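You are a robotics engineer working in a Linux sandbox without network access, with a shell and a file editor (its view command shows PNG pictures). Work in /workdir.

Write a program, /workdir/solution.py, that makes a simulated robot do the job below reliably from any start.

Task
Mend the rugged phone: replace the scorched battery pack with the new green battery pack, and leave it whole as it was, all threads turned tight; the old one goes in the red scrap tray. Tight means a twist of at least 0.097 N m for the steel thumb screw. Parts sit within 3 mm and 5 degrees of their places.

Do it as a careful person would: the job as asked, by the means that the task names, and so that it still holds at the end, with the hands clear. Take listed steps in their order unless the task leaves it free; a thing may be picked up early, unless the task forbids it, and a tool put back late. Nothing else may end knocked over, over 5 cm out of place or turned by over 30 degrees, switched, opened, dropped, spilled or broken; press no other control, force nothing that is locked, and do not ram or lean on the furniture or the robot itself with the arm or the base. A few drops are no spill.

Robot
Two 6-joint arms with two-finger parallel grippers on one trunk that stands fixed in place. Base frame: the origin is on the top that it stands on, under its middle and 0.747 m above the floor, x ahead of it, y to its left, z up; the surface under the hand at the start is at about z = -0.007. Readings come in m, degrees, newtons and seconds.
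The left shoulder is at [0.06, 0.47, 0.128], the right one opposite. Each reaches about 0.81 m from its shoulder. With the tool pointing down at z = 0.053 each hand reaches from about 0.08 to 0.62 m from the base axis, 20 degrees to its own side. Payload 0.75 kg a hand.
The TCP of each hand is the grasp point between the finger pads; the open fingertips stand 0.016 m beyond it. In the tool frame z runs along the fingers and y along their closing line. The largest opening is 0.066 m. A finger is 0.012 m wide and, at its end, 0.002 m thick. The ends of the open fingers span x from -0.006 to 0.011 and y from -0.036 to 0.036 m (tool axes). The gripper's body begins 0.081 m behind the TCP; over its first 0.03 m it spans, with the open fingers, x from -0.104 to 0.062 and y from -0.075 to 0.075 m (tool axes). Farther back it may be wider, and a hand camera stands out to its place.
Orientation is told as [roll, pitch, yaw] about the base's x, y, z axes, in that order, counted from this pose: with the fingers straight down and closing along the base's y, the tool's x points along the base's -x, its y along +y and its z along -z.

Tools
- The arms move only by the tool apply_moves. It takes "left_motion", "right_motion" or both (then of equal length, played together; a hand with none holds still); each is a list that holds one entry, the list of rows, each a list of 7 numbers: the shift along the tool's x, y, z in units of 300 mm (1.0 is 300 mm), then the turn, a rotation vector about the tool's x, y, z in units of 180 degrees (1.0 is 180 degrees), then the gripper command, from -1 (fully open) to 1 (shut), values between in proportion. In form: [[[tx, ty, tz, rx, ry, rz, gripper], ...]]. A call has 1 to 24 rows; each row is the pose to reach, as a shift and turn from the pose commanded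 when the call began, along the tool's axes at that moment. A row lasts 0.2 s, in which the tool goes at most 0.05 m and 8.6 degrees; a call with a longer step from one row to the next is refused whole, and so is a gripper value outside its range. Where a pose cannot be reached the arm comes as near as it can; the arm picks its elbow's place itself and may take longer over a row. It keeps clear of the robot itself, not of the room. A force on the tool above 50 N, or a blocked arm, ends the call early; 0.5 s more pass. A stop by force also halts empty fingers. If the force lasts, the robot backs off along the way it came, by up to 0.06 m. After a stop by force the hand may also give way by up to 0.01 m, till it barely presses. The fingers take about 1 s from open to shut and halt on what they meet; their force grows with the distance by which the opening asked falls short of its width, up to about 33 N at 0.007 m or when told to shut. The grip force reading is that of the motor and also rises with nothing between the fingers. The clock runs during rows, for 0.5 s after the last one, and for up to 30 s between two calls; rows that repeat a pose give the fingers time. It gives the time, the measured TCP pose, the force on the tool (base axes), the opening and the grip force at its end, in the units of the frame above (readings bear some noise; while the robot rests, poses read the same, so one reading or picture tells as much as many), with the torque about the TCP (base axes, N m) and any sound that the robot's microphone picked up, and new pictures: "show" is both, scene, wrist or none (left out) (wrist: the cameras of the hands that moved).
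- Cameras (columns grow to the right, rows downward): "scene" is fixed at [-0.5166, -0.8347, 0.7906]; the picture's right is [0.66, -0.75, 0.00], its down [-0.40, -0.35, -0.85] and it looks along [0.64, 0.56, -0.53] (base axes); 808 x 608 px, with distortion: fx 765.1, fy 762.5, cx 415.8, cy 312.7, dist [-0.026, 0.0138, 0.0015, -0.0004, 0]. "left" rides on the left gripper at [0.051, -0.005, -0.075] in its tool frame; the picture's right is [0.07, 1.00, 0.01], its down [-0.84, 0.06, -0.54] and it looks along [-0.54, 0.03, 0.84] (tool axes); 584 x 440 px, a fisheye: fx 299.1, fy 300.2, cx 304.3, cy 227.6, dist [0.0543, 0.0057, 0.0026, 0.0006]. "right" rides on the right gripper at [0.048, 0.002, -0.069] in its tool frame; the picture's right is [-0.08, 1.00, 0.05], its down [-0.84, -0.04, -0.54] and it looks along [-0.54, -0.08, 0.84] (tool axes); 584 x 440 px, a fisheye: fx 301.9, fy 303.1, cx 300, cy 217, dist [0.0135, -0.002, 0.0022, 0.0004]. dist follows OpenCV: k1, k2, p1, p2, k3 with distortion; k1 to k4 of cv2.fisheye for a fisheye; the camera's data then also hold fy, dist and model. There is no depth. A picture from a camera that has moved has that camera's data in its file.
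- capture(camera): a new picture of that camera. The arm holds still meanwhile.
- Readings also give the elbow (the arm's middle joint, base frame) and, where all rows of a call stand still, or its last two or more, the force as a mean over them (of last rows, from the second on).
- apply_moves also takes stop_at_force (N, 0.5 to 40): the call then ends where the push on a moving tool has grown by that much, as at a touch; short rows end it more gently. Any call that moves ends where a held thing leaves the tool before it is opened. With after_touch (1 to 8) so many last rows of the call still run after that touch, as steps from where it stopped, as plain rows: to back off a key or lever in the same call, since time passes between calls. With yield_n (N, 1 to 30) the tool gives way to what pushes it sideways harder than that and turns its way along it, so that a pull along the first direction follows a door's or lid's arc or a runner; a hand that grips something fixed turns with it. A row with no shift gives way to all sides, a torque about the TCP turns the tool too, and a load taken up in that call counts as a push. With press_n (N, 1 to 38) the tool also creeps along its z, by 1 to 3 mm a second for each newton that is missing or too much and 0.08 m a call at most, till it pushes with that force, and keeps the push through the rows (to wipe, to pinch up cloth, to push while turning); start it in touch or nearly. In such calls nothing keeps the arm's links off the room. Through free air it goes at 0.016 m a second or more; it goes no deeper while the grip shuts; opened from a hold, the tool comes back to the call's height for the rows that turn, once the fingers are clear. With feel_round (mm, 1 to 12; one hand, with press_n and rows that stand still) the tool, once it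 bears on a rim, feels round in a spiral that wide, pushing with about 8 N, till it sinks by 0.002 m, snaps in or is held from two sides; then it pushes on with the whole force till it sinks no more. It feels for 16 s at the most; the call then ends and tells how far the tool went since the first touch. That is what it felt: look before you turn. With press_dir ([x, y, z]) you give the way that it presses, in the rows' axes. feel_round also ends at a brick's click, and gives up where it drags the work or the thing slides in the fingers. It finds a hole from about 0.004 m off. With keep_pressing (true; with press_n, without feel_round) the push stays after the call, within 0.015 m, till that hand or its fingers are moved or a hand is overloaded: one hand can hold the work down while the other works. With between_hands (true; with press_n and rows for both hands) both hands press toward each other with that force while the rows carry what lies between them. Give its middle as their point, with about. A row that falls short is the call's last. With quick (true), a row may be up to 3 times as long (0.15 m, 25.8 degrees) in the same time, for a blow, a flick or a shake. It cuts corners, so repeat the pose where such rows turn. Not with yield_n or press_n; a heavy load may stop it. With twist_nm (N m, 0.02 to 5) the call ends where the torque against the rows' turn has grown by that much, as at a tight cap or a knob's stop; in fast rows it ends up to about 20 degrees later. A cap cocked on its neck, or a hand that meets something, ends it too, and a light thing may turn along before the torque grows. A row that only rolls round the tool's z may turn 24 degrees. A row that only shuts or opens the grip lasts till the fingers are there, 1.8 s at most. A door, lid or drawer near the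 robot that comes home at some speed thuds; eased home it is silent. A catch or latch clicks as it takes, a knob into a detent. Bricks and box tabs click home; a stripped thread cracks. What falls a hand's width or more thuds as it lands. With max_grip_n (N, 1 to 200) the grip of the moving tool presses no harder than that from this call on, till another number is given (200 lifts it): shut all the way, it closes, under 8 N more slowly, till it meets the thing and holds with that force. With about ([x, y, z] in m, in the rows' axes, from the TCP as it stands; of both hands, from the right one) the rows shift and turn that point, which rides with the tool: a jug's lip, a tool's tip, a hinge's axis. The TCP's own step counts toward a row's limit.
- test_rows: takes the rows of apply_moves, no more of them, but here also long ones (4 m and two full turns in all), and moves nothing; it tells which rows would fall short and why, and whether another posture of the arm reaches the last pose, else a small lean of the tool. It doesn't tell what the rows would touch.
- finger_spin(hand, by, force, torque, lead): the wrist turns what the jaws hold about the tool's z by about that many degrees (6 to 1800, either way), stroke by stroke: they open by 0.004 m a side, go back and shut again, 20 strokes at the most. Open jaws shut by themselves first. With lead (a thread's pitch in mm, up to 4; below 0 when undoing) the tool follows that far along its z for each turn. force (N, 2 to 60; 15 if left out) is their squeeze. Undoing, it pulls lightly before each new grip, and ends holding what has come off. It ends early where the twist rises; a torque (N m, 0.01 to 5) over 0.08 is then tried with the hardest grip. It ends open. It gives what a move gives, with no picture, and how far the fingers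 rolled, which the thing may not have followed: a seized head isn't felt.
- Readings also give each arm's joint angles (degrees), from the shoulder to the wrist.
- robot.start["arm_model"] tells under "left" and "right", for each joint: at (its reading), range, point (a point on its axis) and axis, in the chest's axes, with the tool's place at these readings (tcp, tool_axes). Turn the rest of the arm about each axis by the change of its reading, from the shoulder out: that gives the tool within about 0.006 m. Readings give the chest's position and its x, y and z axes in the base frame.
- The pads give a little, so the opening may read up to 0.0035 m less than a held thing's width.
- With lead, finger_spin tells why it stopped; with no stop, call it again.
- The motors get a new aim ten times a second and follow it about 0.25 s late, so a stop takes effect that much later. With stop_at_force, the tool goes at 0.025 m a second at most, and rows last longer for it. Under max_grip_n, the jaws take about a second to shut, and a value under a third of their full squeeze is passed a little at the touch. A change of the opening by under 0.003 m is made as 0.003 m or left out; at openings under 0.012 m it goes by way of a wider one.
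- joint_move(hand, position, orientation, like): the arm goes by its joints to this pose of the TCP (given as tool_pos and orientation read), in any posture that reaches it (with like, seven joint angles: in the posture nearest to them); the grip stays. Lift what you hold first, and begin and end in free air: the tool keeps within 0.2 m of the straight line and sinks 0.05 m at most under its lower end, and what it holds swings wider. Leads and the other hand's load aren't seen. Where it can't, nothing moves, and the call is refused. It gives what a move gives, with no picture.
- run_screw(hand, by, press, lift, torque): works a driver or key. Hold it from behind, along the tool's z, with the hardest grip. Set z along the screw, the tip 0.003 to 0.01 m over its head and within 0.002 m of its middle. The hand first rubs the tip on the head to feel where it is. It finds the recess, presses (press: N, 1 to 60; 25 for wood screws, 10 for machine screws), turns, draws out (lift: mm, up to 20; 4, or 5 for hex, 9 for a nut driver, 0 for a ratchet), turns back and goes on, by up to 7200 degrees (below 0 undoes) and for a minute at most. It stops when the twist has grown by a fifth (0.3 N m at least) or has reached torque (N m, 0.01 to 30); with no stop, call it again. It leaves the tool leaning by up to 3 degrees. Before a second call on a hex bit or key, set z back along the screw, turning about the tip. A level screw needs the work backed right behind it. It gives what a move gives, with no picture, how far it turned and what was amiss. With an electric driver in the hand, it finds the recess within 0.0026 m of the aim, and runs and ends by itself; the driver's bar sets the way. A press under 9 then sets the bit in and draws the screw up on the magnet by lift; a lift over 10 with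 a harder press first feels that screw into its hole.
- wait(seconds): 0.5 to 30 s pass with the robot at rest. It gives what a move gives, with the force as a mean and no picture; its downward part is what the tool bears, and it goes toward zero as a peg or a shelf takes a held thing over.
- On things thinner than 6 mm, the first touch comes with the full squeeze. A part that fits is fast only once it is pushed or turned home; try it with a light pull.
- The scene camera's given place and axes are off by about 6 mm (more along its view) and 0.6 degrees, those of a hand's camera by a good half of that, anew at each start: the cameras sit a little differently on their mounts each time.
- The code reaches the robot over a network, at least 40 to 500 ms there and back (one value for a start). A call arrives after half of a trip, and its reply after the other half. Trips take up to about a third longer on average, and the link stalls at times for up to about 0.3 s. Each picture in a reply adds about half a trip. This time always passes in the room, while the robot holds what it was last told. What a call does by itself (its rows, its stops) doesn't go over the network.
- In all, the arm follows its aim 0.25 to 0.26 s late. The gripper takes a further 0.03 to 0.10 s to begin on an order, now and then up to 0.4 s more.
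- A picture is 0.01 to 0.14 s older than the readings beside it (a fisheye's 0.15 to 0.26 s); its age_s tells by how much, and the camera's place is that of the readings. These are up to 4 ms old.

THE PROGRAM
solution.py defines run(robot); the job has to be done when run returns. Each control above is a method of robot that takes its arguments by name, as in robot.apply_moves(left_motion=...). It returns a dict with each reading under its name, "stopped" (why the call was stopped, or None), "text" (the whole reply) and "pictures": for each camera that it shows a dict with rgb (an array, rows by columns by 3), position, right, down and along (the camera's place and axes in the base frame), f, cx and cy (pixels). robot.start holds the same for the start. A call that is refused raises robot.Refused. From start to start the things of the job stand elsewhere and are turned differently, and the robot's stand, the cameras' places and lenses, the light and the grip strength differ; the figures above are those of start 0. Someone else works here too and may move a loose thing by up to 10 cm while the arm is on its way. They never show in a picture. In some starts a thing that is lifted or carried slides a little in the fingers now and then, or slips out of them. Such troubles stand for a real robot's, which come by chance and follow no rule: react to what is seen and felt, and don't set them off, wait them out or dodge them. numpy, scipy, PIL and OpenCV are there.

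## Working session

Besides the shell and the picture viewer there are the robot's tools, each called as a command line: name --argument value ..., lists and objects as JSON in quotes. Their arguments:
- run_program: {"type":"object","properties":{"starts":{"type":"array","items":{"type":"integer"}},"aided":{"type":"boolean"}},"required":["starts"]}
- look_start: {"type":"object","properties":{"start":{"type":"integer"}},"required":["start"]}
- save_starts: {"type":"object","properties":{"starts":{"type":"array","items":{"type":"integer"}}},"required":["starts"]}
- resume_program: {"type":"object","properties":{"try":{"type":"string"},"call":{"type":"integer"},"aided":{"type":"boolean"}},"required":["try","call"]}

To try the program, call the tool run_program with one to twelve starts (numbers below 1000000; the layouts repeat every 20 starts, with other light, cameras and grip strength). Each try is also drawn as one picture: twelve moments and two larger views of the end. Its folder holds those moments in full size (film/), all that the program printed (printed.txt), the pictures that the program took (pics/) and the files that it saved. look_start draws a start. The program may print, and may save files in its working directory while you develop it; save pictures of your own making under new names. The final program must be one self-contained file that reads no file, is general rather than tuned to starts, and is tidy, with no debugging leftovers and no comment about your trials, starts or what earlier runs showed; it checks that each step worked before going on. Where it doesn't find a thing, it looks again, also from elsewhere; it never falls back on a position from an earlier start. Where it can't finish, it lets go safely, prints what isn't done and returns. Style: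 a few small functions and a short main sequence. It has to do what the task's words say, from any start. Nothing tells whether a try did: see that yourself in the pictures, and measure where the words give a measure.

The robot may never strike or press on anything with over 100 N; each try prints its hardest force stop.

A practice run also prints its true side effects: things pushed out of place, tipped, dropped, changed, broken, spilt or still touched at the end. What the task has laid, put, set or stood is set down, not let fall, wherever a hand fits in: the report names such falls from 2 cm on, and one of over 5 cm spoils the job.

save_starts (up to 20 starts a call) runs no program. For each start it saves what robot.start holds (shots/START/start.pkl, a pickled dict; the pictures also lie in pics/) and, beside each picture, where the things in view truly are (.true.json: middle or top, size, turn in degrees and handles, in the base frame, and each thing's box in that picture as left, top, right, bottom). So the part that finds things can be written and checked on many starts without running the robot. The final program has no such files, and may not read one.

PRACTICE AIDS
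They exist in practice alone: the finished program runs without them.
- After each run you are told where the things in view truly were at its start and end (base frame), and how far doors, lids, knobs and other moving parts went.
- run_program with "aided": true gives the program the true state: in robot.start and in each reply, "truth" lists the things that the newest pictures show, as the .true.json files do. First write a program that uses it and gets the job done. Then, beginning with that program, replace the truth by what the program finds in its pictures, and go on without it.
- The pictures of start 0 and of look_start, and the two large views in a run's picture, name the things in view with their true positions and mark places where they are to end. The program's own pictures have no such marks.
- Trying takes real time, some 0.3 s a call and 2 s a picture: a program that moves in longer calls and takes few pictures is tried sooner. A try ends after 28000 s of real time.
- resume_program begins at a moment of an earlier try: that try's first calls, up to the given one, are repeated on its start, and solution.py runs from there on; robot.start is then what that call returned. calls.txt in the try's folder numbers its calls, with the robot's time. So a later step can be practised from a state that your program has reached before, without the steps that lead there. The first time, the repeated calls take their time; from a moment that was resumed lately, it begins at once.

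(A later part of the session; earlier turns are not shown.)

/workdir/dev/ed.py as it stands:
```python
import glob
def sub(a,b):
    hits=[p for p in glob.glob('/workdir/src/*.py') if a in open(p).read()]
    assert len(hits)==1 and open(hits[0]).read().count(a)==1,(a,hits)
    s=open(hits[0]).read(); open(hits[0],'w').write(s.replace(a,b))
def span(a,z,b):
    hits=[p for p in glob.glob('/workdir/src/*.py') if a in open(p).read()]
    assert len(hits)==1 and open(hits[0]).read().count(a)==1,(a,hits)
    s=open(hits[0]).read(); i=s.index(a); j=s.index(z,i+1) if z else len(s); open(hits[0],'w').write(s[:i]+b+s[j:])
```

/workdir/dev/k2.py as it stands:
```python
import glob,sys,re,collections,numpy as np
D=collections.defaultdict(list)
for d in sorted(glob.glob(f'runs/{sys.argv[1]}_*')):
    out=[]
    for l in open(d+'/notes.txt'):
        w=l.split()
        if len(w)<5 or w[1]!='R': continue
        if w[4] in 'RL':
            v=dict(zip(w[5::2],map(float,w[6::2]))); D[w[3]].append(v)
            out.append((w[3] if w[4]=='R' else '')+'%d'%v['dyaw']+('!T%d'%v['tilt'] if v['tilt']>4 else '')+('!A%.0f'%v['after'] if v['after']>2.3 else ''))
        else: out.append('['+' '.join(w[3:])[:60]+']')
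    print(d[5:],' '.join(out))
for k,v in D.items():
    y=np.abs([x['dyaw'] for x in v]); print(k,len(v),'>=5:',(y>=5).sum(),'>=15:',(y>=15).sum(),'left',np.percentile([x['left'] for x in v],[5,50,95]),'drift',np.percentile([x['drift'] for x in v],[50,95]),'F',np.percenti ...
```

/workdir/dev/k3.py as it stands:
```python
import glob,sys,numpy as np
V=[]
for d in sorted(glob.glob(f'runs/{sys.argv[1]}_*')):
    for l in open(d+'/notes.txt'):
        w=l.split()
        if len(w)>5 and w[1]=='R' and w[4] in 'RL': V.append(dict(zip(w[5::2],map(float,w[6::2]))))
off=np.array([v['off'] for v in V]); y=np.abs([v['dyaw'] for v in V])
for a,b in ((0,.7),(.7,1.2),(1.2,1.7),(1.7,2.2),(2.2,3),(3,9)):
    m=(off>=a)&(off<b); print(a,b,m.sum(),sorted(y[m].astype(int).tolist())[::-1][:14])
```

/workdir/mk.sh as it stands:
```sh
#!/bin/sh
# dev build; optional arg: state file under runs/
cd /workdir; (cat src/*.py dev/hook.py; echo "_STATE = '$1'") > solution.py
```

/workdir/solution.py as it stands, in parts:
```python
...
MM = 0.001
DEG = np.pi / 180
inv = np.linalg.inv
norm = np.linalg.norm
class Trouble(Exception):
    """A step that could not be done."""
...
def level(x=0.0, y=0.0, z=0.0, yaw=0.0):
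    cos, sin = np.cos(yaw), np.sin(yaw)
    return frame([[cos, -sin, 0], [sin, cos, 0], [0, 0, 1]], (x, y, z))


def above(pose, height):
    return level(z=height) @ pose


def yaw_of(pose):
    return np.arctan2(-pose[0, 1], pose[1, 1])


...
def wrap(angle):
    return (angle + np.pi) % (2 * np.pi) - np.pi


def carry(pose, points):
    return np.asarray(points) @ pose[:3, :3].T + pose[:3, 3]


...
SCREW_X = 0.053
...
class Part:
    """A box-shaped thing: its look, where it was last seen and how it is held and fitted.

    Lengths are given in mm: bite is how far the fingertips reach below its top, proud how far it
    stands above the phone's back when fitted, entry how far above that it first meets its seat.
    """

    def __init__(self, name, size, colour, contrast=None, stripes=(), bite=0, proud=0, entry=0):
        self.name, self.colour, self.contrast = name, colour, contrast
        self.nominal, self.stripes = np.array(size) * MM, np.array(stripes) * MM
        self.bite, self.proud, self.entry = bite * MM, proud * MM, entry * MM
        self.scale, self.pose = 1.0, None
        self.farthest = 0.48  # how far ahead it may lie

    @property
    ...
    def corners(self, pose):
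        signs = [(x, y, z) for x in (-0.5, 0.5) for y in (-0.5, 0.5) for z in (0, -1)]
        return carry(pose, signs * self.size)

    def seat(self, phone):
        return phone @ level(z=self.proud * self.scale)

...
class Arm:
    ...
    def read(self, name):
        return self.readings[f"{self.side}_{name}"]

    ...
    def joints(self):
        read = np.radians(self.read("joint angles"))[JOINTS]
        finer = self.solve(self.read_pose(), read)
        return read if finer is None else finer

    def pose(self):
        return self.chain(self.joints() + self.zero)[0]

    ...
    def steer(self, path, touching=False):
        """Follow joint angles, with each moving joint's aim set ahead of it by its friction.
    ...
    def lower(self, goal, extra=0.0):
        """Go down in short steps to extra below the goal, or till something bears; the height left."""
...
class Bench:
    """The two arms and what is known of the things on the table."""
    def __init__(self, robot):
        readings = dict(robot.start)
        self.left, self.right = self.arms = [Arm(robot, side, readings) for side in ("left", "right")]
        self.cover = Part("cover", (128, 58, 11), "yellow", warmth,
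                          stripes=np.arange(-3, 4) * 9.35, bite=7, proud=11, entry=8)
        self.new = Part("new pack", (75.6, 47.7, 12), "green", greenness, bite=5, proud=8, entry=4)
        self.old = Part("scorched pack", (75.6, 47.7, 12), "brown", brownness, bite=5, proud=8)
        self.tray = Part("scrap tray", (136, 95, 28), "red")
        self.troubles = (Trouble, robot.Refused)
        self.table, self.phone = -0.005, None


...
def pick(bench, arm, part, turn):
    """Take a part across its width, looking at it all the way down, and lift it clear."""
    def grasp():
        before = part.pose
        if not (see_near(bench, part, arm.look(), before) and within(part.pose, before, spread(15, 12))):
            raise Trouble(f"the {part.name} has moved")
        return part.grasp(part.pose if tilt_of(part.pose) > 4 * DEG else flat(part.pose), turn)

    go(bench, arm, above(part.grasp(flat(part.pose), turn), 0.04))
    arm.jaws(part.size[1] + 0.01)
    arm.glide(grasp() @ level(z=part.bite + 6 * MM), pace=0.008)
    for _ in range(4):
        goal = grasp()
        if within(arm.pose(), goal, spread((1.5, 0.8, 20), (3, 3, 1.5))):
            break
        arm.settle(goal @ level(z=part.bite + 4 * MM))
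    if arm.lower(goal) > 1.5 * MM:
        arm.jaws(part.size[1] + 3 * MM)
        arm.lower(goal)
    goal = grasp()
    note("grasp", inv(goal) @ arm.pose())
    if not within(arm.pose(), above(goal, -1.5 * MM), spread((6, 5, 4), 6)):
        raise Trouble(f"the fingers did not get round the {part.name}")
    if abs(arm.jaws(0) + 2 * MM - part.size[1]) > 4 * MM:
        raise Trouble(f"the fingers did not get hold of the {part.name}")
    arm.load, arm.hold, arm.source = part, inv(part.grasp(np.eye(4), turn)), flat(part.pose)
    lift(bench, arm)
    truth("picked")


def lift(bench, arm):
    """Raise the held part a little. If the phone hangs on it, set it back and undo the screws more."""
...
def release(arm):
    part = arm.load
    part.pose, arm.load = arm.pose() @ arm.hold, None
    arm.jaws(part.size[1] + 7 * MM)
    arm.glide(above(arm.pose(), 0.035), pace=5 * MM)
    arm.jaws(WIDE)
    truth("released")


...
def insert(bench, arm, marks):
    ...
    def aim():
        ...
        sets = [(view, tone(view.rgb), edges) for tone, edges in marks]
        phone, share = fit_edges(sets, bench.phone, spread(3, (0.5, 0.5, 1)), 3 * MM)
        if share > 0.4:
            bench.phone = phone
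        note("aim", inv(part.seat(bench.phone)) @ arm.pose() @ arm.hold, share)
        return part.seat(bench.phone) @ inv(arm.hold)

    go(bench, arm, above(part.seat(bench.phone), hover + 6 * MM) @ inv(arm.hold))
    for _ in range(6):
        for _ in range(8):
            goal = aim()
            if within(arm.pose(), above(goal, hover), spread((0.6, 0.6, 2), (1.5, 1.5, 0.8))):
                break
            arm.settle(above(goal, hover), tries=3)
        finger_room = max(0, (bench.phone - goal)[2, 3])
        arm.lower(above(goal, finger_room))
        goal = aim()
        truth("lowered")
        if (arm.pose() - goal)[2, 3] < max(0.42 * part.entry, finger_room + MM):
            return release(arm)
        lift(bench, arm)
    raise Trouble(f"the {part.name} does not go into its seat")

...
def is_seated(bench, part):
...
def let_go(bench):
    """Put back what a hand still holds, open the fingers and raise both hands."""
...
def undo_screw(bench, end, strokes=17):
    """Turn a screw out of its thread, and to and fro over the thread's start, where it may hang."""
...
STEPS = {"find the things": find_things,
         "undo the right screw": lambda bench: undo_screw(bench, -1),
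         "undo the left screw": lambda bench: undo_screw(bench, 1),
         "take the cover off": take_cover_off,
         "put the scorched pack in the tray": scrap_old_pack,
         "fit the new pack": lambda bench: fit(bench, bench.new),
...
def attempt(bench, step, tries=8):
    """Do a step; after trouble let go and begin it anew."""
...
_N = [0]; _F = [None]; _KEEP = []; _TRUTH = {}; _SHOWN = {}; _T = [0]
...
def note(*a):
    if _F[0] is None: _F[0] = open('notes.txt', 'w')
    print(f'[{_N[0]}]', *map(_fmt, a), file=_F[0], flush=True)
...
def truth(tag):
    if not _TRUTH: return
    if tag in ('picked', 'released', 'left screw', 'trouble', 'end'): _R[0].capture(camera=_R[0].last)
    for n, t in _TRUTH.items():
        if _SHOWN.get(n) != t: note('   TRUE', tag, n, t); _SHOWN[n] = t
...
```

```bash
cd /workdir && python - <<'E'
exec(open('/workdir/dev/ed.py').read())
sub('''    Lengths are given in mm: bite is how far the fingertips reach below its top, proud how far it
    stands above the phone's back when fitted, entry how far above that it first meets its seat.
''','''    Lengths are given in mm: bite is how far the fingertips reach below its top, proud how far it
    stands above the phone's back when fitted. From entry above that place on it is guided by its
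    seat, and the last of the way, slide, it goes by itself.
''')
sub('bite=0, proud=0, entry=0):','bite=0, proud=0, entry=0, slide=0):')
sub('self.bite, self.proud, self.entry = bite * MM, proud * MM, entry * MM','self.bite, self.proud, self.entry, self.slide = bite * MM, proud * MM, entry * MM, slide * MM')
sub('bite=7, proud=11, entry=8)','bite=7, proud=11, entry=8, slide=6.7)')
sub('''        self.cover = Part("cover",''','''        # A screw that meets its thread while a held cover bears its head may spring out of it.
        self.cover = Part("cover",''')
span('''        finger_room = max(0''','''        lift(bench, arm)
    raise Trouble(f"the {part.name} does not go''','''        arm.lower(above(goal, max(part.slide * part.scale, (bench.phone - goal)[2, 3])))
        aim()
        truth("lowered")
        rim = carry(inv(part.seat(bench.phone)), bench.new.corners(arm.pose() @ arm.hold))[:, 2].max()
        note("rim", rim / part.scale / MM)
        if rim < part.entry * part.scale:
            return release(arm)
''')
sub('''    for _ in range(6):
        for _ in range(8):''','''    for _ in range(10):
        for _ in range(8):''')
sub('''    part = arm.load
    part.pose, arm.load = arm.pose() @ arm.hold, None
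''','''    part = arm.load
    arm.steer([arm.joints()])  # no lead, so that the hand does not creep on
    part.pose, arm.load = arm.pose() @ arm.hold, None
''')
E
cat > dev/x.py <<'E'


def _screws():
    return np.array(sorted(_TRUTH['steel thumb screw'], key=lambda s: s[1])) * [1000, 1000, 1000, 1, 1]
_M = {}
_learn, _release, _insert = learn_marks, release, insert
def learn_marks(*a):
    _M['marks'] = _learn(*a); return _M['marks']
def insert(bench, arm, marks):
    _M.update(bench=bench, arm=arm, turn=np.pi * (abs(yaw_of(arm.hold)) > 1), on=arm.load is bench.cover, n=_N[0])
    if _M['on']: _M['s0'] = _screws()
    try: _insert(bench, arm, marks)
    finally: _M['on'] = False
def release(arm):
    if not _M.get('on'): return _release(arm)
    bench = _M['bench']; cover = bench.cover; s0 = _M['s0']; sm = _screws()
    p = inv(cover.seat(bench.phone)) @ arm.pose() @ arm.hold
    h = carry(p, [(-SCREW_X * cover.scale, 0, 0), (SCREW_X * cover.scale, 0, 0)])[:, 2] / MM / cover.scale
    z = arm.read('tool_pos')[2]
    _release(arm)
    sag = (_LOG[-4][2][arm.side + '_tool_pos'][2] - z) / MM
    s1 = _screws()
    if len(s1) < 2 or len(s0) < 2 or len(sm) < 2: return note('R 0 E missing', len(s0), len(sm), len(s1))
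    if _TRUTH['yellow battery cover'][0][4] > 1: note('R 0 E covtilt', _TRUTH['yellow battery cover'][0][4])
    c = _TRUTH['rugged phone'][0]; holes = carry(level(*c[:3], (c[3] + 180) * DEG), np.array([(-65, 0, 0), (41, 0, 0)]) * MM * cover.scale)[:, :2] / MM
    for i in range(2):
        note('R 0 E', 'RL'[i], 'off', '%.1f' % norm(sm[i, :2] - holes[i]), 'after', '%.1f' % norm(s1[i, :2] - holes[i]), 'dyaw', '%d' % round(wrap((s1[i, 3] - sm[i, 3]) * DEG) / DEG), 'pre', '%d' % round(wrap((sm[i, 3] - s0[i, 3]) * DEG) / DEG), 'tilt', s1[i, 4], 'left', '%.1f' % h[i], 'drift', '%.1f' % sag, 'F', _N[0] - _M['n'])

def _run(robot):
    bench = Bench(robot)
    for name in list(STEPS)[:7]: attempt(bench, STEPS[name])
    for k in range(13):
        try:
            let_go(bench)
            if not is_seated(bench, bench.cover): note('R 0 E unseated')
            if len(_screws()) < 2 or _screws()[:, 4].max() > 30: break
            for end in (-1, 1): undo_screw(bench, end, 0)
            pick(bench, _M['arm'], bench.cover, _M['turn'])
            insert(bench, _M['arm'], _M['marks'])
        except bench.troubles as t:
            note('R 0 E trouble', t)
E
./mk.sh; cat dev/x.py >> solution.py
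```

```text
(no output)
```

run_program --starts '[206,209,215,9,200,10,3,8]' --aided true

```text
start 206: the program ran to its end; ended at 2379 s after 1720 calls; force stops 0; side effects: none; picture: runs/042_start206/film.png
truly, at the start (base frame, m): new green battery pack middle [0.101, 0.222, 0.005], turned 63.0 degrees; yellow battery cover middle [0.299, -0.01, 0.027], turned -84.0 degrees; steel thumb screw middle [0.293, 0.046, 0.032], turned 139.0 degrees; steel thumb screw middle [0.305, -0.066, 0.031], turned -5.0 degrees; red scrap tray top [0.294, -0.252, 0.002], turned -71.0 degrees; rugged phone middle [0.298, 0.003, 0.014], turned -84.0 degrees; red scrap tray middle [0.294, -0.252, 0.012], turned -71.0 degrees; leaflet middle [0.521, -0.068, 0.124], turned -77.0 degrees
truly, at the end (base frame, m): yellow battery cover middle [0.299, -0.008, 0.027], turned -83.0 degrees; steel thumb screw middle [0.293, 0.046, 0.034], turned 53.0 degrees; steel thumb screw middle [0.305, -0.066, 0.034], turned -128.0 degrees; scorched battery pack middle [0.293, -0.253, 0.008], turned -70.0 degrees; red scrap tray top [0.294, -0.252, 0.002], turned -71.0 degrees; rugged phone middle [0.298, 0.003, 0.014], turned -84.0 degrees; leaflet middle [0.521, -0.068, 0.124], turned -77.0 degrees; screenless blue phone middle [0.241, 0.522, 0.022], turned -46.0 degrees; red scrap tray middle [0.294, -0.252, 0.012], turned -71.0 degrees; ribbed parts rest middle [0.275, 0.555, 0.008], turned -46.0 degrees; new white screen middle [0.306, 0.585, 0.019], turned -46.0 degrees; red press pad middle [0.075, 0.677, 0.003], turned -122.0 degrees

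start 209: the program ran to its end; ended at 2254 s after 1749 calls; force stops 0; side effects: none; picture: runs/042_start209/film.png
truly, at the start (base frame, m): new green battery pack middle [0.223, 0.171, 0.003], turned 99.0 degrees; yellow battery cover middle [0.358, 0.06, 0.023], turned -83.0 degrees; steel thumb screw middle [0.353, 0.109, 0.025], turned -83.0 degrees; steel thumb screw middle [0.364, 0.011, 0.027], turned -34.0 degrees; red scrap tray top [0.382, -0.156, 0.001], turned -83.0 degrees; leaflet middle [0.544, 0.212, 0.135], turned -73.0 degrees; rugged phone middle [0.357, 0.071, 0.011], turned -83.0 degrees; red scrap tray middle [0.382, -0.156, 0.011], turned -83.0 degrees; screenless blue phone middle [0.228, 0.594, 0.019], turned -74.0 degrees; new white screen middle [0.322, 0.621, 0.017], turned -74.0 degrees; ribbed parts rest middle [0.278, 0.608, 0.006], turned -74.0 degrees
truly, at the end (base frame, m): yellow battery cover middle [0.358, 0.061, 0.023], turned -83.0 degrees; steel thumb screw middle [0.353, 0.11, 0.03], turned 140.0 degrees; steel thumb screw middle [0.364, 0.011, 0.03], turned -67.0 degrees; scorched battery pack middle [0.383, -0.153, 0.006], turned -82.0 degrees; red scrap tray top [0.382, -0.156, 0.001], turned -83.0 degrees; rugged phone middle [0.357, 0.071, 0.011], turned -83.0 degrees; red scrap tray middle [0.382, -0.156, 0.011], turned -83.0 degrees; leaflet middle [0.544, 0.212, 0.135], turned -73.0 degrees

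start 215: the program ran to its end; ended at 2443 s after 1822 calls; force stops 0; side effects: none; picture: runs/042_start215/film.png
truly, at the start (base frame, m): new green battery pack middle [0.133, 0.108, 0.002], turned 122.0 degrees; yellow battery cover middle [0.362, 0.046, 0.023], turned -96.0 degrees; steel thumb screw middle [0.367, 0.095, 0.026], turned 125.0 degrees; steel thumb screw middle [0.357, -0.004, 0.026], turned 175.0 degrees; red scrap tray top [0.324, -0.187, 0.001], turned -83.0 degrees; rugged phone middle [0.363, 0.057, 0.011], turned -96.0 degrees; red scrap tray middle [0.324, -0.187, 0.011], turned -83.0 degrees; leaflet middle [0.58, 0.044, 0.13], turned -91.0 degrees
truly, at the end (base frame, m): yellow battery cover middle [0.362, 0.046, 0.023], turned -95.0 degrees; steel thumb screw middle [0.367, 0.095, 0.028], turned -18.0 degrees; steel thumb screw middle [0.357, -0.004, 0.028], turned 98.0 degrees; scorched battery pack middle [0.325, -0.186, 0.006], turned -82.0 degrees; red scrap tray top [0.324, -0.187, 0.001], turned -83.0 degrees; rugged phone middle [0.363, 0.057, 0.011], turned -96.0 degrees; leaflet middle [0.58, 0.044, 0.13], turned -91.0 degrees; red scrap tray middle [0.324, -0.187, 0.011], turned -83.0 degrees

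start 9: the program ran to its end; ended at 1350 s after 766 calls; force stops 0; side effects: none; picture: runs/042_start9/film.png
truly, at the start (base frame, m): new green battery pack middle [0.223, 0.171, 0.003], turned 99.0 degrees; yellow battery cover middle [0.358, 0.06, 0.023], turned -83.0 degrees; steel thumb screw middle [0.353, 0.109, 0.025], turned -83.0 degrees; steel thumb screw middle [0.364, 0.01, 0.027], turned -34.0 degrees; red scrap tray top [0.382, -0.156, 0.001], turned -83.0 degrees; red scrap tray middle [0.382, -0.156, 0.011], turned -83.0 degrees; rugged phone middle [0.357, 0.071, 0.011], turned -83.0 degrees; leaflet middle [0.544, 0.212, 0.135], turned -73.0 degrees
truly, at the end (base frame, m): yellow battery cover middle [0.359, 0.06, 0.023], turned -83.0 degrees; steel thumb screw middle [0.353, 0.109, 0.03], turned -81.0 degrees; steel thumb screw middle [0.361, 0.074, 0.04], turned 62.0 degrees; scorched battery pack middle [0.386, -0.151, 0.006], turned -83.0 degrees; red scrap tray top [0.382, -0.156, 0.001], turned -83.0 degrees; rugged phone middle [0.357, 0.071, 0.011], turned -83.0 degrees; leaflet middle [0.544, 0.212, 0.135], turned -73.0 degrees; red scrap tray middle [0.382, -0.156, 0.011], turned -83.0 degrees

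start 200: the program ran to its end; ended at 2567 s after 1724 calls; force stops 0; side effects: none; picture: runs/042_start200/film.png
truly, at the start (base frame, m): new green battery pack middle [0.296, 0.003, -0.001], turned -43.0 degrees; yellow battery cover middle [0.327, -0.174, 0.02], turned -95.0 degrees; steel thumb screw middle [0.331, -0.122, 0.023], turned 157.0 degrees; steel thumb screw middle [0.322, -0.225, 0.024], turned -164.0 degrees; red scrap tray top [0.287, -0.411, -0.003], turned -88.0 degrees; screenless blue phone middle [0.412, 0.459, 0.014], turned -137.0 degrees; ribbed parts rest middle [0.446, 0.423, 0.001], turned -137.0 degrees; leaflet middle [0.485, -0.27, 0.123], turned -98.0 degrees; new white screen middle [0.476, 0.39, 0.011], turned -137.0 degrees; red scrap tray middle [0.287, -0.411, 0.007], turned -88.0 degrees; red press pad middle [0.292, 0.616, -0.002], turned -87.0 degrees; leaflet middle [0.655, 0.663, 0.123], turned -95.0 degrees; rugged phone middle [0.328, -0.162, 0.008], turned -95.0 degrees; black pressure bar middle [0.287, 0.81, -0.002], turned -97.0 degrees
truly, at the end (base frame, m): new green battery pack middle [0.326, -0.175, 0.016], turned -95.0 degrees; yellow battery cover middle [0.326, -0.175, 0.02], turned -95.0 degrees; steel thumb screw middle [0.331, -0.123, 0.027], turned 118.0 degrees; steel thumb screw middle [0.322, -0.226, 0.027], turned -25.0 degrees; scorched battery pack middle [0.289, -0.411, 0.003], turned -90.0 degrees; red scrap tray top [0.287, -0.411, -0.003], turned -88.0 degrees; rugged phone middle [0.327, -0.163, 0.008], turned -95.0 degrees; leaflet middle [0.485, -0.27, 0.123], turned -98.0 degrees; red scrap tray middle [0.287, -0.411, 0.007], turned -88.0 degrees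; screenless blue phone middle [0.412, 0.459, 0.014], turned -137.0 degrees; ribbed parts rest middle [0.446, 0.423, 0.001], turned -137.0 degrees; new white screen middle [0.476, 0.39, 0.011], turned -137.0 degrees; red press pad middle [0.292, 0.616, -0.002], turned -87.0 degrees

start 10: the program ran to its end; ended at 751 s after 468 calls; force stops 0; side effects: none; picture: runs/042_start10/film.png
truly, at the start (base frame, m): new green battery pack middle [0.156, 0.209, -0.003], turned 137.0 degrees; yellow battery cover middle [0.241, -0.019, 0.02], turned -96.0 degrees; steel thumb screw middle [0.248, 0.038, 0.025], turned 132.0 degrees; steel thumb screw middle [0.235, -0.076, 0.023], turned -96.0 degrees; red scrap tray top [0.182, -0.237, -0.005], turned -98.0 degrees; leaflet middle [0.44, 0.006, 0.128], turned -96.0 degrees; rugged phone middle [0.243, -0.006, 0.007], turned -96.0 degrees; red scrap tray middle [0.182, -0.237, 0.005], turned -98.0 degrees
truly, at the end (base frame, m): new green battery pack middle [0.242, -0.02, 0.017], turned -97.0 degrees; yellow battery cover middle [0.242, -0.019, 0.02], turned -97.0 degrees; steel thumb screw middle [0.154, -0.074, 0.005], turned -89.0 degrees; steel thumb screw middle [0.084, -0.209, 0.0], turned -73.0 degrees; scorched battery pack middle [0.183, -0.235, 0.001], turned -99.0 degrees; red scrap tray top [0.182, -0.236, -0.005], turned -98.0 degrees; rugged phone middle [0.243, -0.006, 0.007], turned -97.0 degrees; leaflet middle [0.44, 0.006, 0.128], turned -96.0 degrees; red scrap tray middle [0.182, -0.236, 0.005], turned -98.0 degrees; new white screen middle [0.298, 0.53, 0.011], turned -146.0 degrees; ribbed parts rest middle [0.273, 0.567, 0.0], turned -146.0 degrees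; screenless blue phone middle [0.245, 0.608, 0.013], turned -146.0 degrees; red press pad middle [0.214, 0.719, -0.004], turned -136.0 degrees
Trouble: stopped in row 11 (right hand): the held thing left the tool; the commanded pose is now the measured one

start 3: the program ran to its end; ended at 2227 s after 1584 calls; force stops 0; side effects: none; picture: runs/042_start3/film.png
truly, at the start (base frame, m): new green battery pack middle [0.368, 0.026, 0.003], turned 19.0 degrees; yellow battery cover middle [0.301, -0.12, 0.024], turned -93.0 degrees; steel thumb screw middle [0.304, -0.068, 0.028], turned -10.0 degrees; steel thumb screw middle [0.299, -0.171, 0.027], turned 38.0 degrees; red scrap tray top [0.254, -0.348, 0.001], turned -100.0 degrees; rugged phone middle [0.302, -0.108, 0.012], turned -93.0 degrees; leaflet middle [0.541, -0.051, 0.139], turned -94.0 degrees; red scrap tray middle [0.254, -0.348, 0.012], turned -100.0 degrees
truly, at the end (base frame, m): new green battery pack middle [0.301, -0.119, 0.021], turned -93.0 degrees; yellow battery cover middle [0.301, -0.12, 0.024], turned -93.0 degrees; steel thumb screw middle [0.303, -0.068, 0.03], turned 152.0 degrees; steel thumb screw middle [0.299, -0.172, 0.03], turned -147.0 degrees; scorched battery pack middle [0.254, -0.349, 0.007], turned -102.0 degrees; red scrap tray top [0.254, -0.348, 0.001], turned -100.0 degrees; rugged phone middle [0.302, -0.108, 0.012], turned -93.0 degrees; screenless blue phone middle [0.315, 0.48, 0.021], turned -69.0 degrees; leaflet middle [0.541, -0.051, 0.139], turned -94.0 degrees; red scrap tray middle [0.254, -0.348, 0.012], turned -100.0 degrees; ribbed parts rest middle [0.362, 0.498, 0.007], turned -69.0 degrees; new white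 screen middle [0.403, 0.514, 0.018], turned -69.0 degrees; red press pad middle [0.19, 0.636, 0.002], turned -143.0 degrees

start 8: the program ran to its end; ended at 2396 s after 1888 calls; force stops 0; side effects: none; picture: runs/042_start8/film.png
truly, at the start (base frame, m): new green battery pack middle [0.242, 0.271, 0.002], turned 103.0 degrees; yellow battery cover middle [0.298, 0.057, 0.022], turned -83.0 degrees; steel thumb screw middle [0.292, 0.107, 0.025], turned 172.0 degrees; steel thumb screw middle [0.304, 0.006, 0.025], turned -83.0 degrees; red scrap tray top [0.312, -0.171, 0.0], turned -75.0 degrees; red scrap tray middle [0.312, -0.171, 0.01], turned -75.0 degrees; rugged phone middle [0.296, 0.068, 0.01], turned -83.0 degrees; leaflet middle [0.518, 0.16, 0.12], turned -84.0 degrees
truly, at the end (base frame, m): yellow battery cover middle [0.297, 0.056, 0.022], turned -83.0 degrees; steel thumb screw middle [0.292, 0.107, 0.029], turned 73.0 degrees; steel thumb screw middle [0.304, 0.006, 0.029], turned 160.0 degrees; scorched battery pack middle [0.313, -0.168, 0.006], turned -75.0 degrees; red scrap tray top [0.313, -0.169, 0.0], turned -76.0 degrees; rugged phone middle [0.296, 0.068, 0.01], turned -83.0 degrees; leaflet middle [0.518, 0.16, 0.12], turned -84.0 degrees; red scrap tray middle [0.313, -0.169, 0.01], turned -76.0 degrees
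```

```bash
cd /workdir; python dev/k2.py 042; cat >> dev/k3.py <<'E'
h=np.array([v['left'] for v in V]); p=np.abs([v['pre'] for v in V])
for a,b in ((0,4.5),(4.5,5),(5,5.5),(5.5,6),(6,6.5),(6.5,7),(7,9)):
    m=(h>=a)&(h<b); print('h',a,b,m.sum(),sorted(y[m].astype(int).tolist())[::-1][:8],'pre',sorted(p[m].astype(int).tolist())[::-1][:8])
print('sag',np.percentile([v['drift'] for v in V],[0,5,50,95,100]))
E
python dev/k3.py 042
```

```text
042_start10 E0!T90!A201 0!T180!A147
042_start200 E-1 0 E0 -1 E0 0 E0 0 E0 0 E0 0 E1 0 E0 0 E0 0 E0 0 E0 0 E-1 11 E0 0 E0 0
042_start206 E0 0 E-1 -1 E0 0 E0 0 E0 1 E3 -13 E1 7 E0 0 E-7 4 [E covtilt 8] E0!T7!A3 0!T8!A3 [E unseated] E0 5 E4 1 E-7 7 E-4 5
042_start209 E0 0 E0 0 E0 0 E1 0 E0 0 E-42!T14!A3 1 E0 0 E1 1 E0 0 E0 0 E0 0 E3 0 E-1 0 E0 0
042_start215 E0 0 E0 0 E0 0 E0 1 E2 0 E-28 -1 E2 1 E0 0 E0 0 E1 0 E4 0 [E covtilt 8] E0!T8 0!T8 [E unseated] E0 1 E11 -10
042_start3 E0 2!T15!A4 E-3 -1 E-3 0 E-1 0 E0 0 E0 0 E0 0 E0 -1 E2 0 E0 0 E0 0 E4 0 E1 0 E0 -1
042_start8 E0 0 E0 0 E0 0 E0 0 E0 0 E-1 4 E1 3 E0 -1 E0 -2 E0 0 E0 0 E-1 1 E2 0 E2 -4
042_start9 E0 0 E0 0 E0!T180!A64 0
E 176 >=5: 12 >=15: 2 left [2.9   6.4   7.625] drift [0.  0.7] F [ 19. 137.]
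0 0.7 47 [10, 3, 2, 1, 1, 1, 1, 1, 0, 0, 0, 0, 0, 0]
0.7 1.2 68 [42, 11, 7, 5, 4, 4, 4, 3, 2, 2, 1, 1, 1, 1]
1.2 1.7 26 [4, 2, 2, 2, 1, 1, 1, 1, 1, 1, 0, 0, 0, 0]
1.7 2.2 21 [28, 11, 7, 7, 7, 5, 4, 4, 3, 2, 1, 1, 1, 1]
2.2 3 8 [13, 4, 3, 1, 0, 0, 0, 0]
3 9 3 [3, 1, 0]
h 0 4.5 35 [2, 1, 1, 0, 0, 0, 0, 0] pre [109, 45, 29, 28, 24, 20, 18, 14]
h 4.5 5 10 [0, 0, 0, 0, 0, 0, 0, 0] pre [48, 25, 7, 2, 1, 1, 1, 1]
h 5 5.5 14 [1, 0, 0, 0, 0, 0, 0, 0] pre [31, 7, 6, 4, 3, 3, 1, 1]
h 5.5 6 10 [5, 4, 3, 0, 0, 0, 0, 0] pre [32, 2, 1, 1, 0, 0, 0, 0]
h 6 6.5 25 [13, 7, 2, 1, 1, 1, 1, 1] pre [36, 3, 3, 2, 2, 1, 1, 1]
h 6.5 7 28 [28, 7, 7, 5, 4, 4, 4, 3] pre [110, 22, 2, 1, 1, 1, 1, 1]
h 7 9 54 [42, 11, 11, 10, 7, 4, 4, 4] pre [64, 17, 1, 1, 1, 1, 1, 1]
sag [-1.8 -1.1  0.   0.7  1.6]
```

```bash
cd /workdir && ls && wc -l src/*.py && cat src/30_arm.py
```

```text
dev
mk.sh
n.sh
old
pics
runs
shots
solution.py
src
start0
strip.py
sum.sh
   94 src/10_geometry.py
  162 src/20_view.py
  123 src/25_parts.py
  231 src/30_arm.py
  551 src/40_job.py
 1161 total
# ---------------------------------------------------------------- arms

JOINTS = [0, 1, 3, 4, 5, 6]
FRICTION = np.array([0.24, 0.68, 0.38, 0.03, 0.03, 0.22]) * DEG  # how far a joint trails its aim
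HAND = frame(np.diag([-1.0, 1.0, -1.0]), (0, 0, 0.0163))  # the hand's frame in the tool's
WIDE = 0.066
REACH = 0.575
FINGER_HULLS = MM * np.array([
    [(0.5, 0, 0), (-10, 0, 0), (-10, 2.4, 1), (0.5, 2.4, 1),
     (29, 8, 78), (29, 36, 78), (-24, 7, 74), (-24, 35, 74)],
    [(x, y, z) for x in (-10, -31) for y in (6, 45) for z in (58, 80)]])


def finger_edges(gap):
    """The outline of both fingers in the hand's frame, as its camera sees it."""
    one = np.vstack([edge((0.46, 0.1, 0.03), (22.72, 6.28, 61.3), (-1, 1, 0), 2, 2.5),
                     edge((0.46, 0.1, 0.03), (-9.8, 0.16, 0.05), (0, 1, 1), 0.7, 1.8),
                     edge((-9.85, 2.36, 2.3), (-16.89, 18.65, 38.3), (1, -1, 0), 2, 1)])
    one[:, :3] = one[:, :3] * MM + [0, gap / 2, 0]
    return np.vstack([one, one * ([1, -1, 1] * 3)])


class Arm:
    """One arm with its gripper and camera. Poses are corrected for the joints' zero errors."""

    def __init__(self, robot, side, readings):
        self.robot, self.side, self.readings = robot, side, readings
        self.sign = 1 if side == "left" else -1
        model, camera = readings["arm_model"][side], readings["pictures"][side]
        self.chest = frame(np.array(readings["chest axes"]).T, readings["chest position"])
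        self.home = np.radians(model["at"])[JOINTS]
        self.points = np.array(model["point"])[JOINTS]
        self.shoulder = carry(self.chest, self.points[0])[:2]
        axes = np.array(model["axis"])[JOINTS]
        self.axes = axes / norm(axes, axis=1)[:, None]
        self.hand = motion(six_of(frame(np.array(model["tool_axes"]).T, model["tcp"]))) @ HAND
        camera_axes = np.array([camera["right"], camera["down"], camera["along"]]).T
        self.eye = inv(self.read_pose()) @ motion(six_of(frame(camera_axes, camera["position"])))
        self.zero, self.lead = np.zeros(6), np.zeros(6)
        self.opening, self.held_up = WIDE, False
        self.rest = level(0.25, 0.36 * self.sign, 0.19, -90 * DEG * self.sign)
        self.load = self.hold = None  # the part in the fingers, and its pose in the hand's frame
        self.source = None  # where that part was taken from

    def read(self, name):
        return self.readings[f"{self.side}_{name}"]

    def read_pose(self):
        turn = Rotation.from_euler("xyz", self.read("orientation"), degrees=True).as_matrix()
        return frame(turn, self.read("tool_pos")) @ frame(HAND[:3, :3]) @ HAND

    def chain(self, joints):
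        """The hand's pose and Jacobian at these joint angles."""
        pose, axes, points = self.chest, [], []
        turns = Rotation.from_rotvec(self.axes * (joints - self.home)[:, None]).as_matrix()
        for turn, axis, point in zip(turns, self.axes, self.points):
            axes.append(pose[:3, :3] @ axis)
            points.append(carry(pose, point))
            pose = pose @ frame(turn, point - turn @ point)
        pose = pose @ self.hand
        return pose, np.c_[np.cross(axes, pose[:3, 3] - points), axes].T

    def solve(self, pose, joints):
        """Joint angles for a pose, found from nearby ones; None where it is out of reach."""
        for _ in range(30):
            now, jacobian = self.chain(joints)
            miss = way_to(pose, now)
            if norm(miss) < 1e-5:
                return joints
            step = np.linalg.lstsq(jacobian, miss, rcond=1e-4)[0]
            joints = joints + step / max(1, abs(step).max() / 0.3)
        return None

    def joints(self):
        read = np.radians(self.read("joint angles"))[JOINTS]
        finer = self.solve(self.read_pose(), read)
        return read if finer is None else finer

    def pose(self):
        return self.chain(self.joints() + self.zero)[0]

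    def distance(self, pose):
        return norm(pose[:2, 3] - self.shoulder)

    def bearing(self, pose):
        return np.arctan2(*(pose[:2, 3] - self.shoulder)[::-1])

    def swivel(self, pose):
        """How far the hand is turned from the line of the arm."""
        return wrap(yaw_of(pose) - self.bearing(pose))

    def drawn_in(self, pose):
        """The pose, moved toward the shoulder as far as is needed to reach it."""
        reach = np.sqrt((REACH + 0.02) ** 2 - (pose[2, 3] + 0.09) ** 2)
        share = min(0, reach / self.distance(pose) - 1)
        return level(*(pose[:2, 3] - self.shoulder) * share) @ pose

    def play(self, moves, **options):
        """Play moves of the hand from its commanded pose; any stop but by twist is trouble."""
        grip = float(np.clip(1 - 2 * self.opening / WIDE, -1, 1))
        units = [0.3] * 3 + [np.pi] * 3
        rows = [(six_of(HAND @ move @ inv(HAND)) / units).tolist() + [grip] for move in moves]
        reply = self.robot.apply_moves(**{self.side + "_motion": [rows]}, **options)
        self.readings.update(reply)
        if reply["stopped"]:
            self.lead = np.zeros(6)
            if "torque grew" not in reply["stopped"]:
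                raise Trouble(reply["stopped"])
        return bool(reply["stopped"])

    def steer(self, path, touching=False):
        """Follow joint angles, with each moving joint's aim set ahead of it by its friction.

        What is left of the way is put down to sag, unless the hand may be touching and was held up.
        """
        joints, start = self.joints(), self.read_pose()
        aimed = inv(self.chain(joints + self.lead)[0])
        speeds = np.diff([joints, *path], axis=0) * len(path)
        leads = FRICTION * np.clip(speeds / (0.12 * DEG), -1, 1)
        moves = [aimed @ self.chain(step + lead)[0] for step, lead in zip(path, leads)]
        self.play(moves + moves[-1:])
        self.lead = path[-1] + leads[-1] - self.joints()
        come, asked = ((pose - start)[2, 3] for pose in (self.read_pose(), self.chain(path[-1])[0]))
        self.held_up = touching and abs(come) < 0.6 * abs(asked)
        if not self.held_up:
            moved = abs(self.joints() - joints) > 0.3 * DEG
            self.lead = np.where(moved, leads[-1], np.clip(self.lead, -FRICTION, FRICTION))

    def glide(self, goal, pace=0.03, touching=False):
        """One straight move of the hand, turning the way that the wrist allows."""
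        start = self.pose()
        shift = goal[:3, 3] - start[:3, 3]
        turn = self.swivel(goal) + self.bearing(goal) - self.swivel(start) - self.bearing(start)
        lean = six_of(inv(level(yaw=turn) @ start) @ goal) * [0, 0, 0, 1, 1, 1]
        count = int(max(norm(shift) / pace, (abs(turn) + 2 * norm(lean)) / (6 * DEG))) + 1
        path = [self.joints() + self.zero]
        for share in np.arange(1, count + 1) / count:
            place = level(*start[:3, 3] + shift * share, turn * share)
            path.append(self.solve(place @ frame(start[:3, :3]) @ motion(lean * share), path[-1]))
            if path[-1] is None:
                raise Trouble(f"the {self.side} hand does not reach {goal[:3, 3].round(3)}")
        for piece in np.array_split(path[1:] - self.zero, count // 22 + 1):
            self.steer(piece, touching)

    def travel(self, goal, height):
        """Go to a pose, crossing over no lower than the given height."""
        here = self.pose()
        if norm((goal - here)[:2, 3]) > 0.01 or abs(self.swivel(goal) - self.swivel(here)) > 10 * DEG:
            if here[2, 3] < height - 4 * MM:
                self.glide(above(here, height - here[2, 3]), pace=0.008)
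            if goal[2, 3] < height - 4 * MM:
                self.glide(above(goal, height - goal[2, 3]), pace=0.02)
        self.glide(goal, pace=0.01 if goal[2, 3] < height else 0.025)

    def nudge(self, goal, rise=0.0, touching=False):
        """A small move: up or down with the whole arm, over the goal with the wrist, which sticks least."""
        pose, jacobian = self.chain(self.joints() + self.zero)
        step = np.linalg.solve(jacobian, [0, 0, rise, 0, 0, 0])
        step[3:] += np.linalg.solve(jacobian[[0, 1, 5], 3:], way_to(goal, pose)[[0, 1, 5]])
        self.steer([self.joints() + step / 2, self.joints() + step], touching)

    def settle(self, goal, across=0.6 * MM, tries=8):
        """Correct the pose till it reads as the goal."""
        for _ in range(tries):
            miss = way_to(goal, self.pose())
            if norm(miss[:2]) > 3 * MM or abs(miss[2]) > 5 * MM or norm(miss[3:5]) > DEG:
                self.glide(goal, pace=0.008)
            elif abs(miss[2]) > 1.3 * MM:
                self.nudge(goal, miss[2])
            elif norm(miss[:2]) > across or abs(miss[5]) > across / 0.05:
                self.nudge(goal)
            else:
                return

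    def lower(self, goal, extra=0.0):
        """Go down in short steps to extra below the goal, or till something bears; the height left."""
        left = aim = (self.pose() - goal)[2, 3]
        while left + extra > 0.8 * MM:
            aim -= np.clip(left + extra, 1.5 * MM, 4.5 * MM)
            self.nudge(goal, aim - left, touching=True)
            left = (self.pose() - goal)[2, 3]
            note("  lower", inv(goal) @ self.pose(), self.read("contact_force"))
            if not self.held_up:
                aim = left
            elif left - aim > 7 * MM or self.read("contact_force")[2] > 7:
                break
        return left

    def roll(self, angle, pace=13 * DEG, **options):
        """Turn the hand about its own axis, anticlockwise from above; True if the twist stopped it."""
        count = int(abs(angle) / pace) + 1
        return self.play([level(yaw=angle * min(1, n / count)) for n in range(1, count + 2)], **options)

    def jaws(self, opening):
        self.opening = min(opening, WIDE)
        self.play([np.eye(4)] * 2)
        return self.read("finger_gap")

    def picture(self):
        return self.robot.capture(camera=self.side)["pictures"][self.side]

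    def look(self):
        hand = self.pose()
        view = View(self.picture(), hand @ self.eye)
        for hull in FINGER_HULLS + [0, self.read("finger_gap") / 2, 0]:
            for side in (1, -1):
                view.hide(carry(hand, hull * [1, side, 1]))
        keep(view)
        return view

    def find_own_fingers(self):
        """Correct the camera's place on the hand by where it sees the fingers; True if it did."""
        sets = []
        for opening in (0.03, WIDE):
            gap = self.jaws(opening)
            view = View(self.picture(), self.eye)
            sets.append((view, np.minimum(view.rgb.max(2), 150), finger_edges(gap)))
        shifts = np.mgrid[-8:8.1, -8:8.1, -18:18.1:2].reshape(3, -1).T * MM @ self.eye[:3, :3].T
        contrast = 0
        for view, image, edges in sets:
            image = cv2.GaussianBlur(np.minimum(image, 110), (0, 0), 1.5)
            for side in (1, -1):
                points = shifts[:, None] + edges[::2, :3] - side * MM * edges[::2, 6:]
                contrast = contrast + side * sample(image, view.project(points), 0).sum(1)
        hand, share = fit_edges(sets, level(*shifts[np.argmax(contrast)]), spread(5, 0.15), 2 * MM)
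        note("fingers", self.side, hand, share)
        if share > 0.7:
            self.eye = inv(hand) @ self.eye
        return share > 0.7
```

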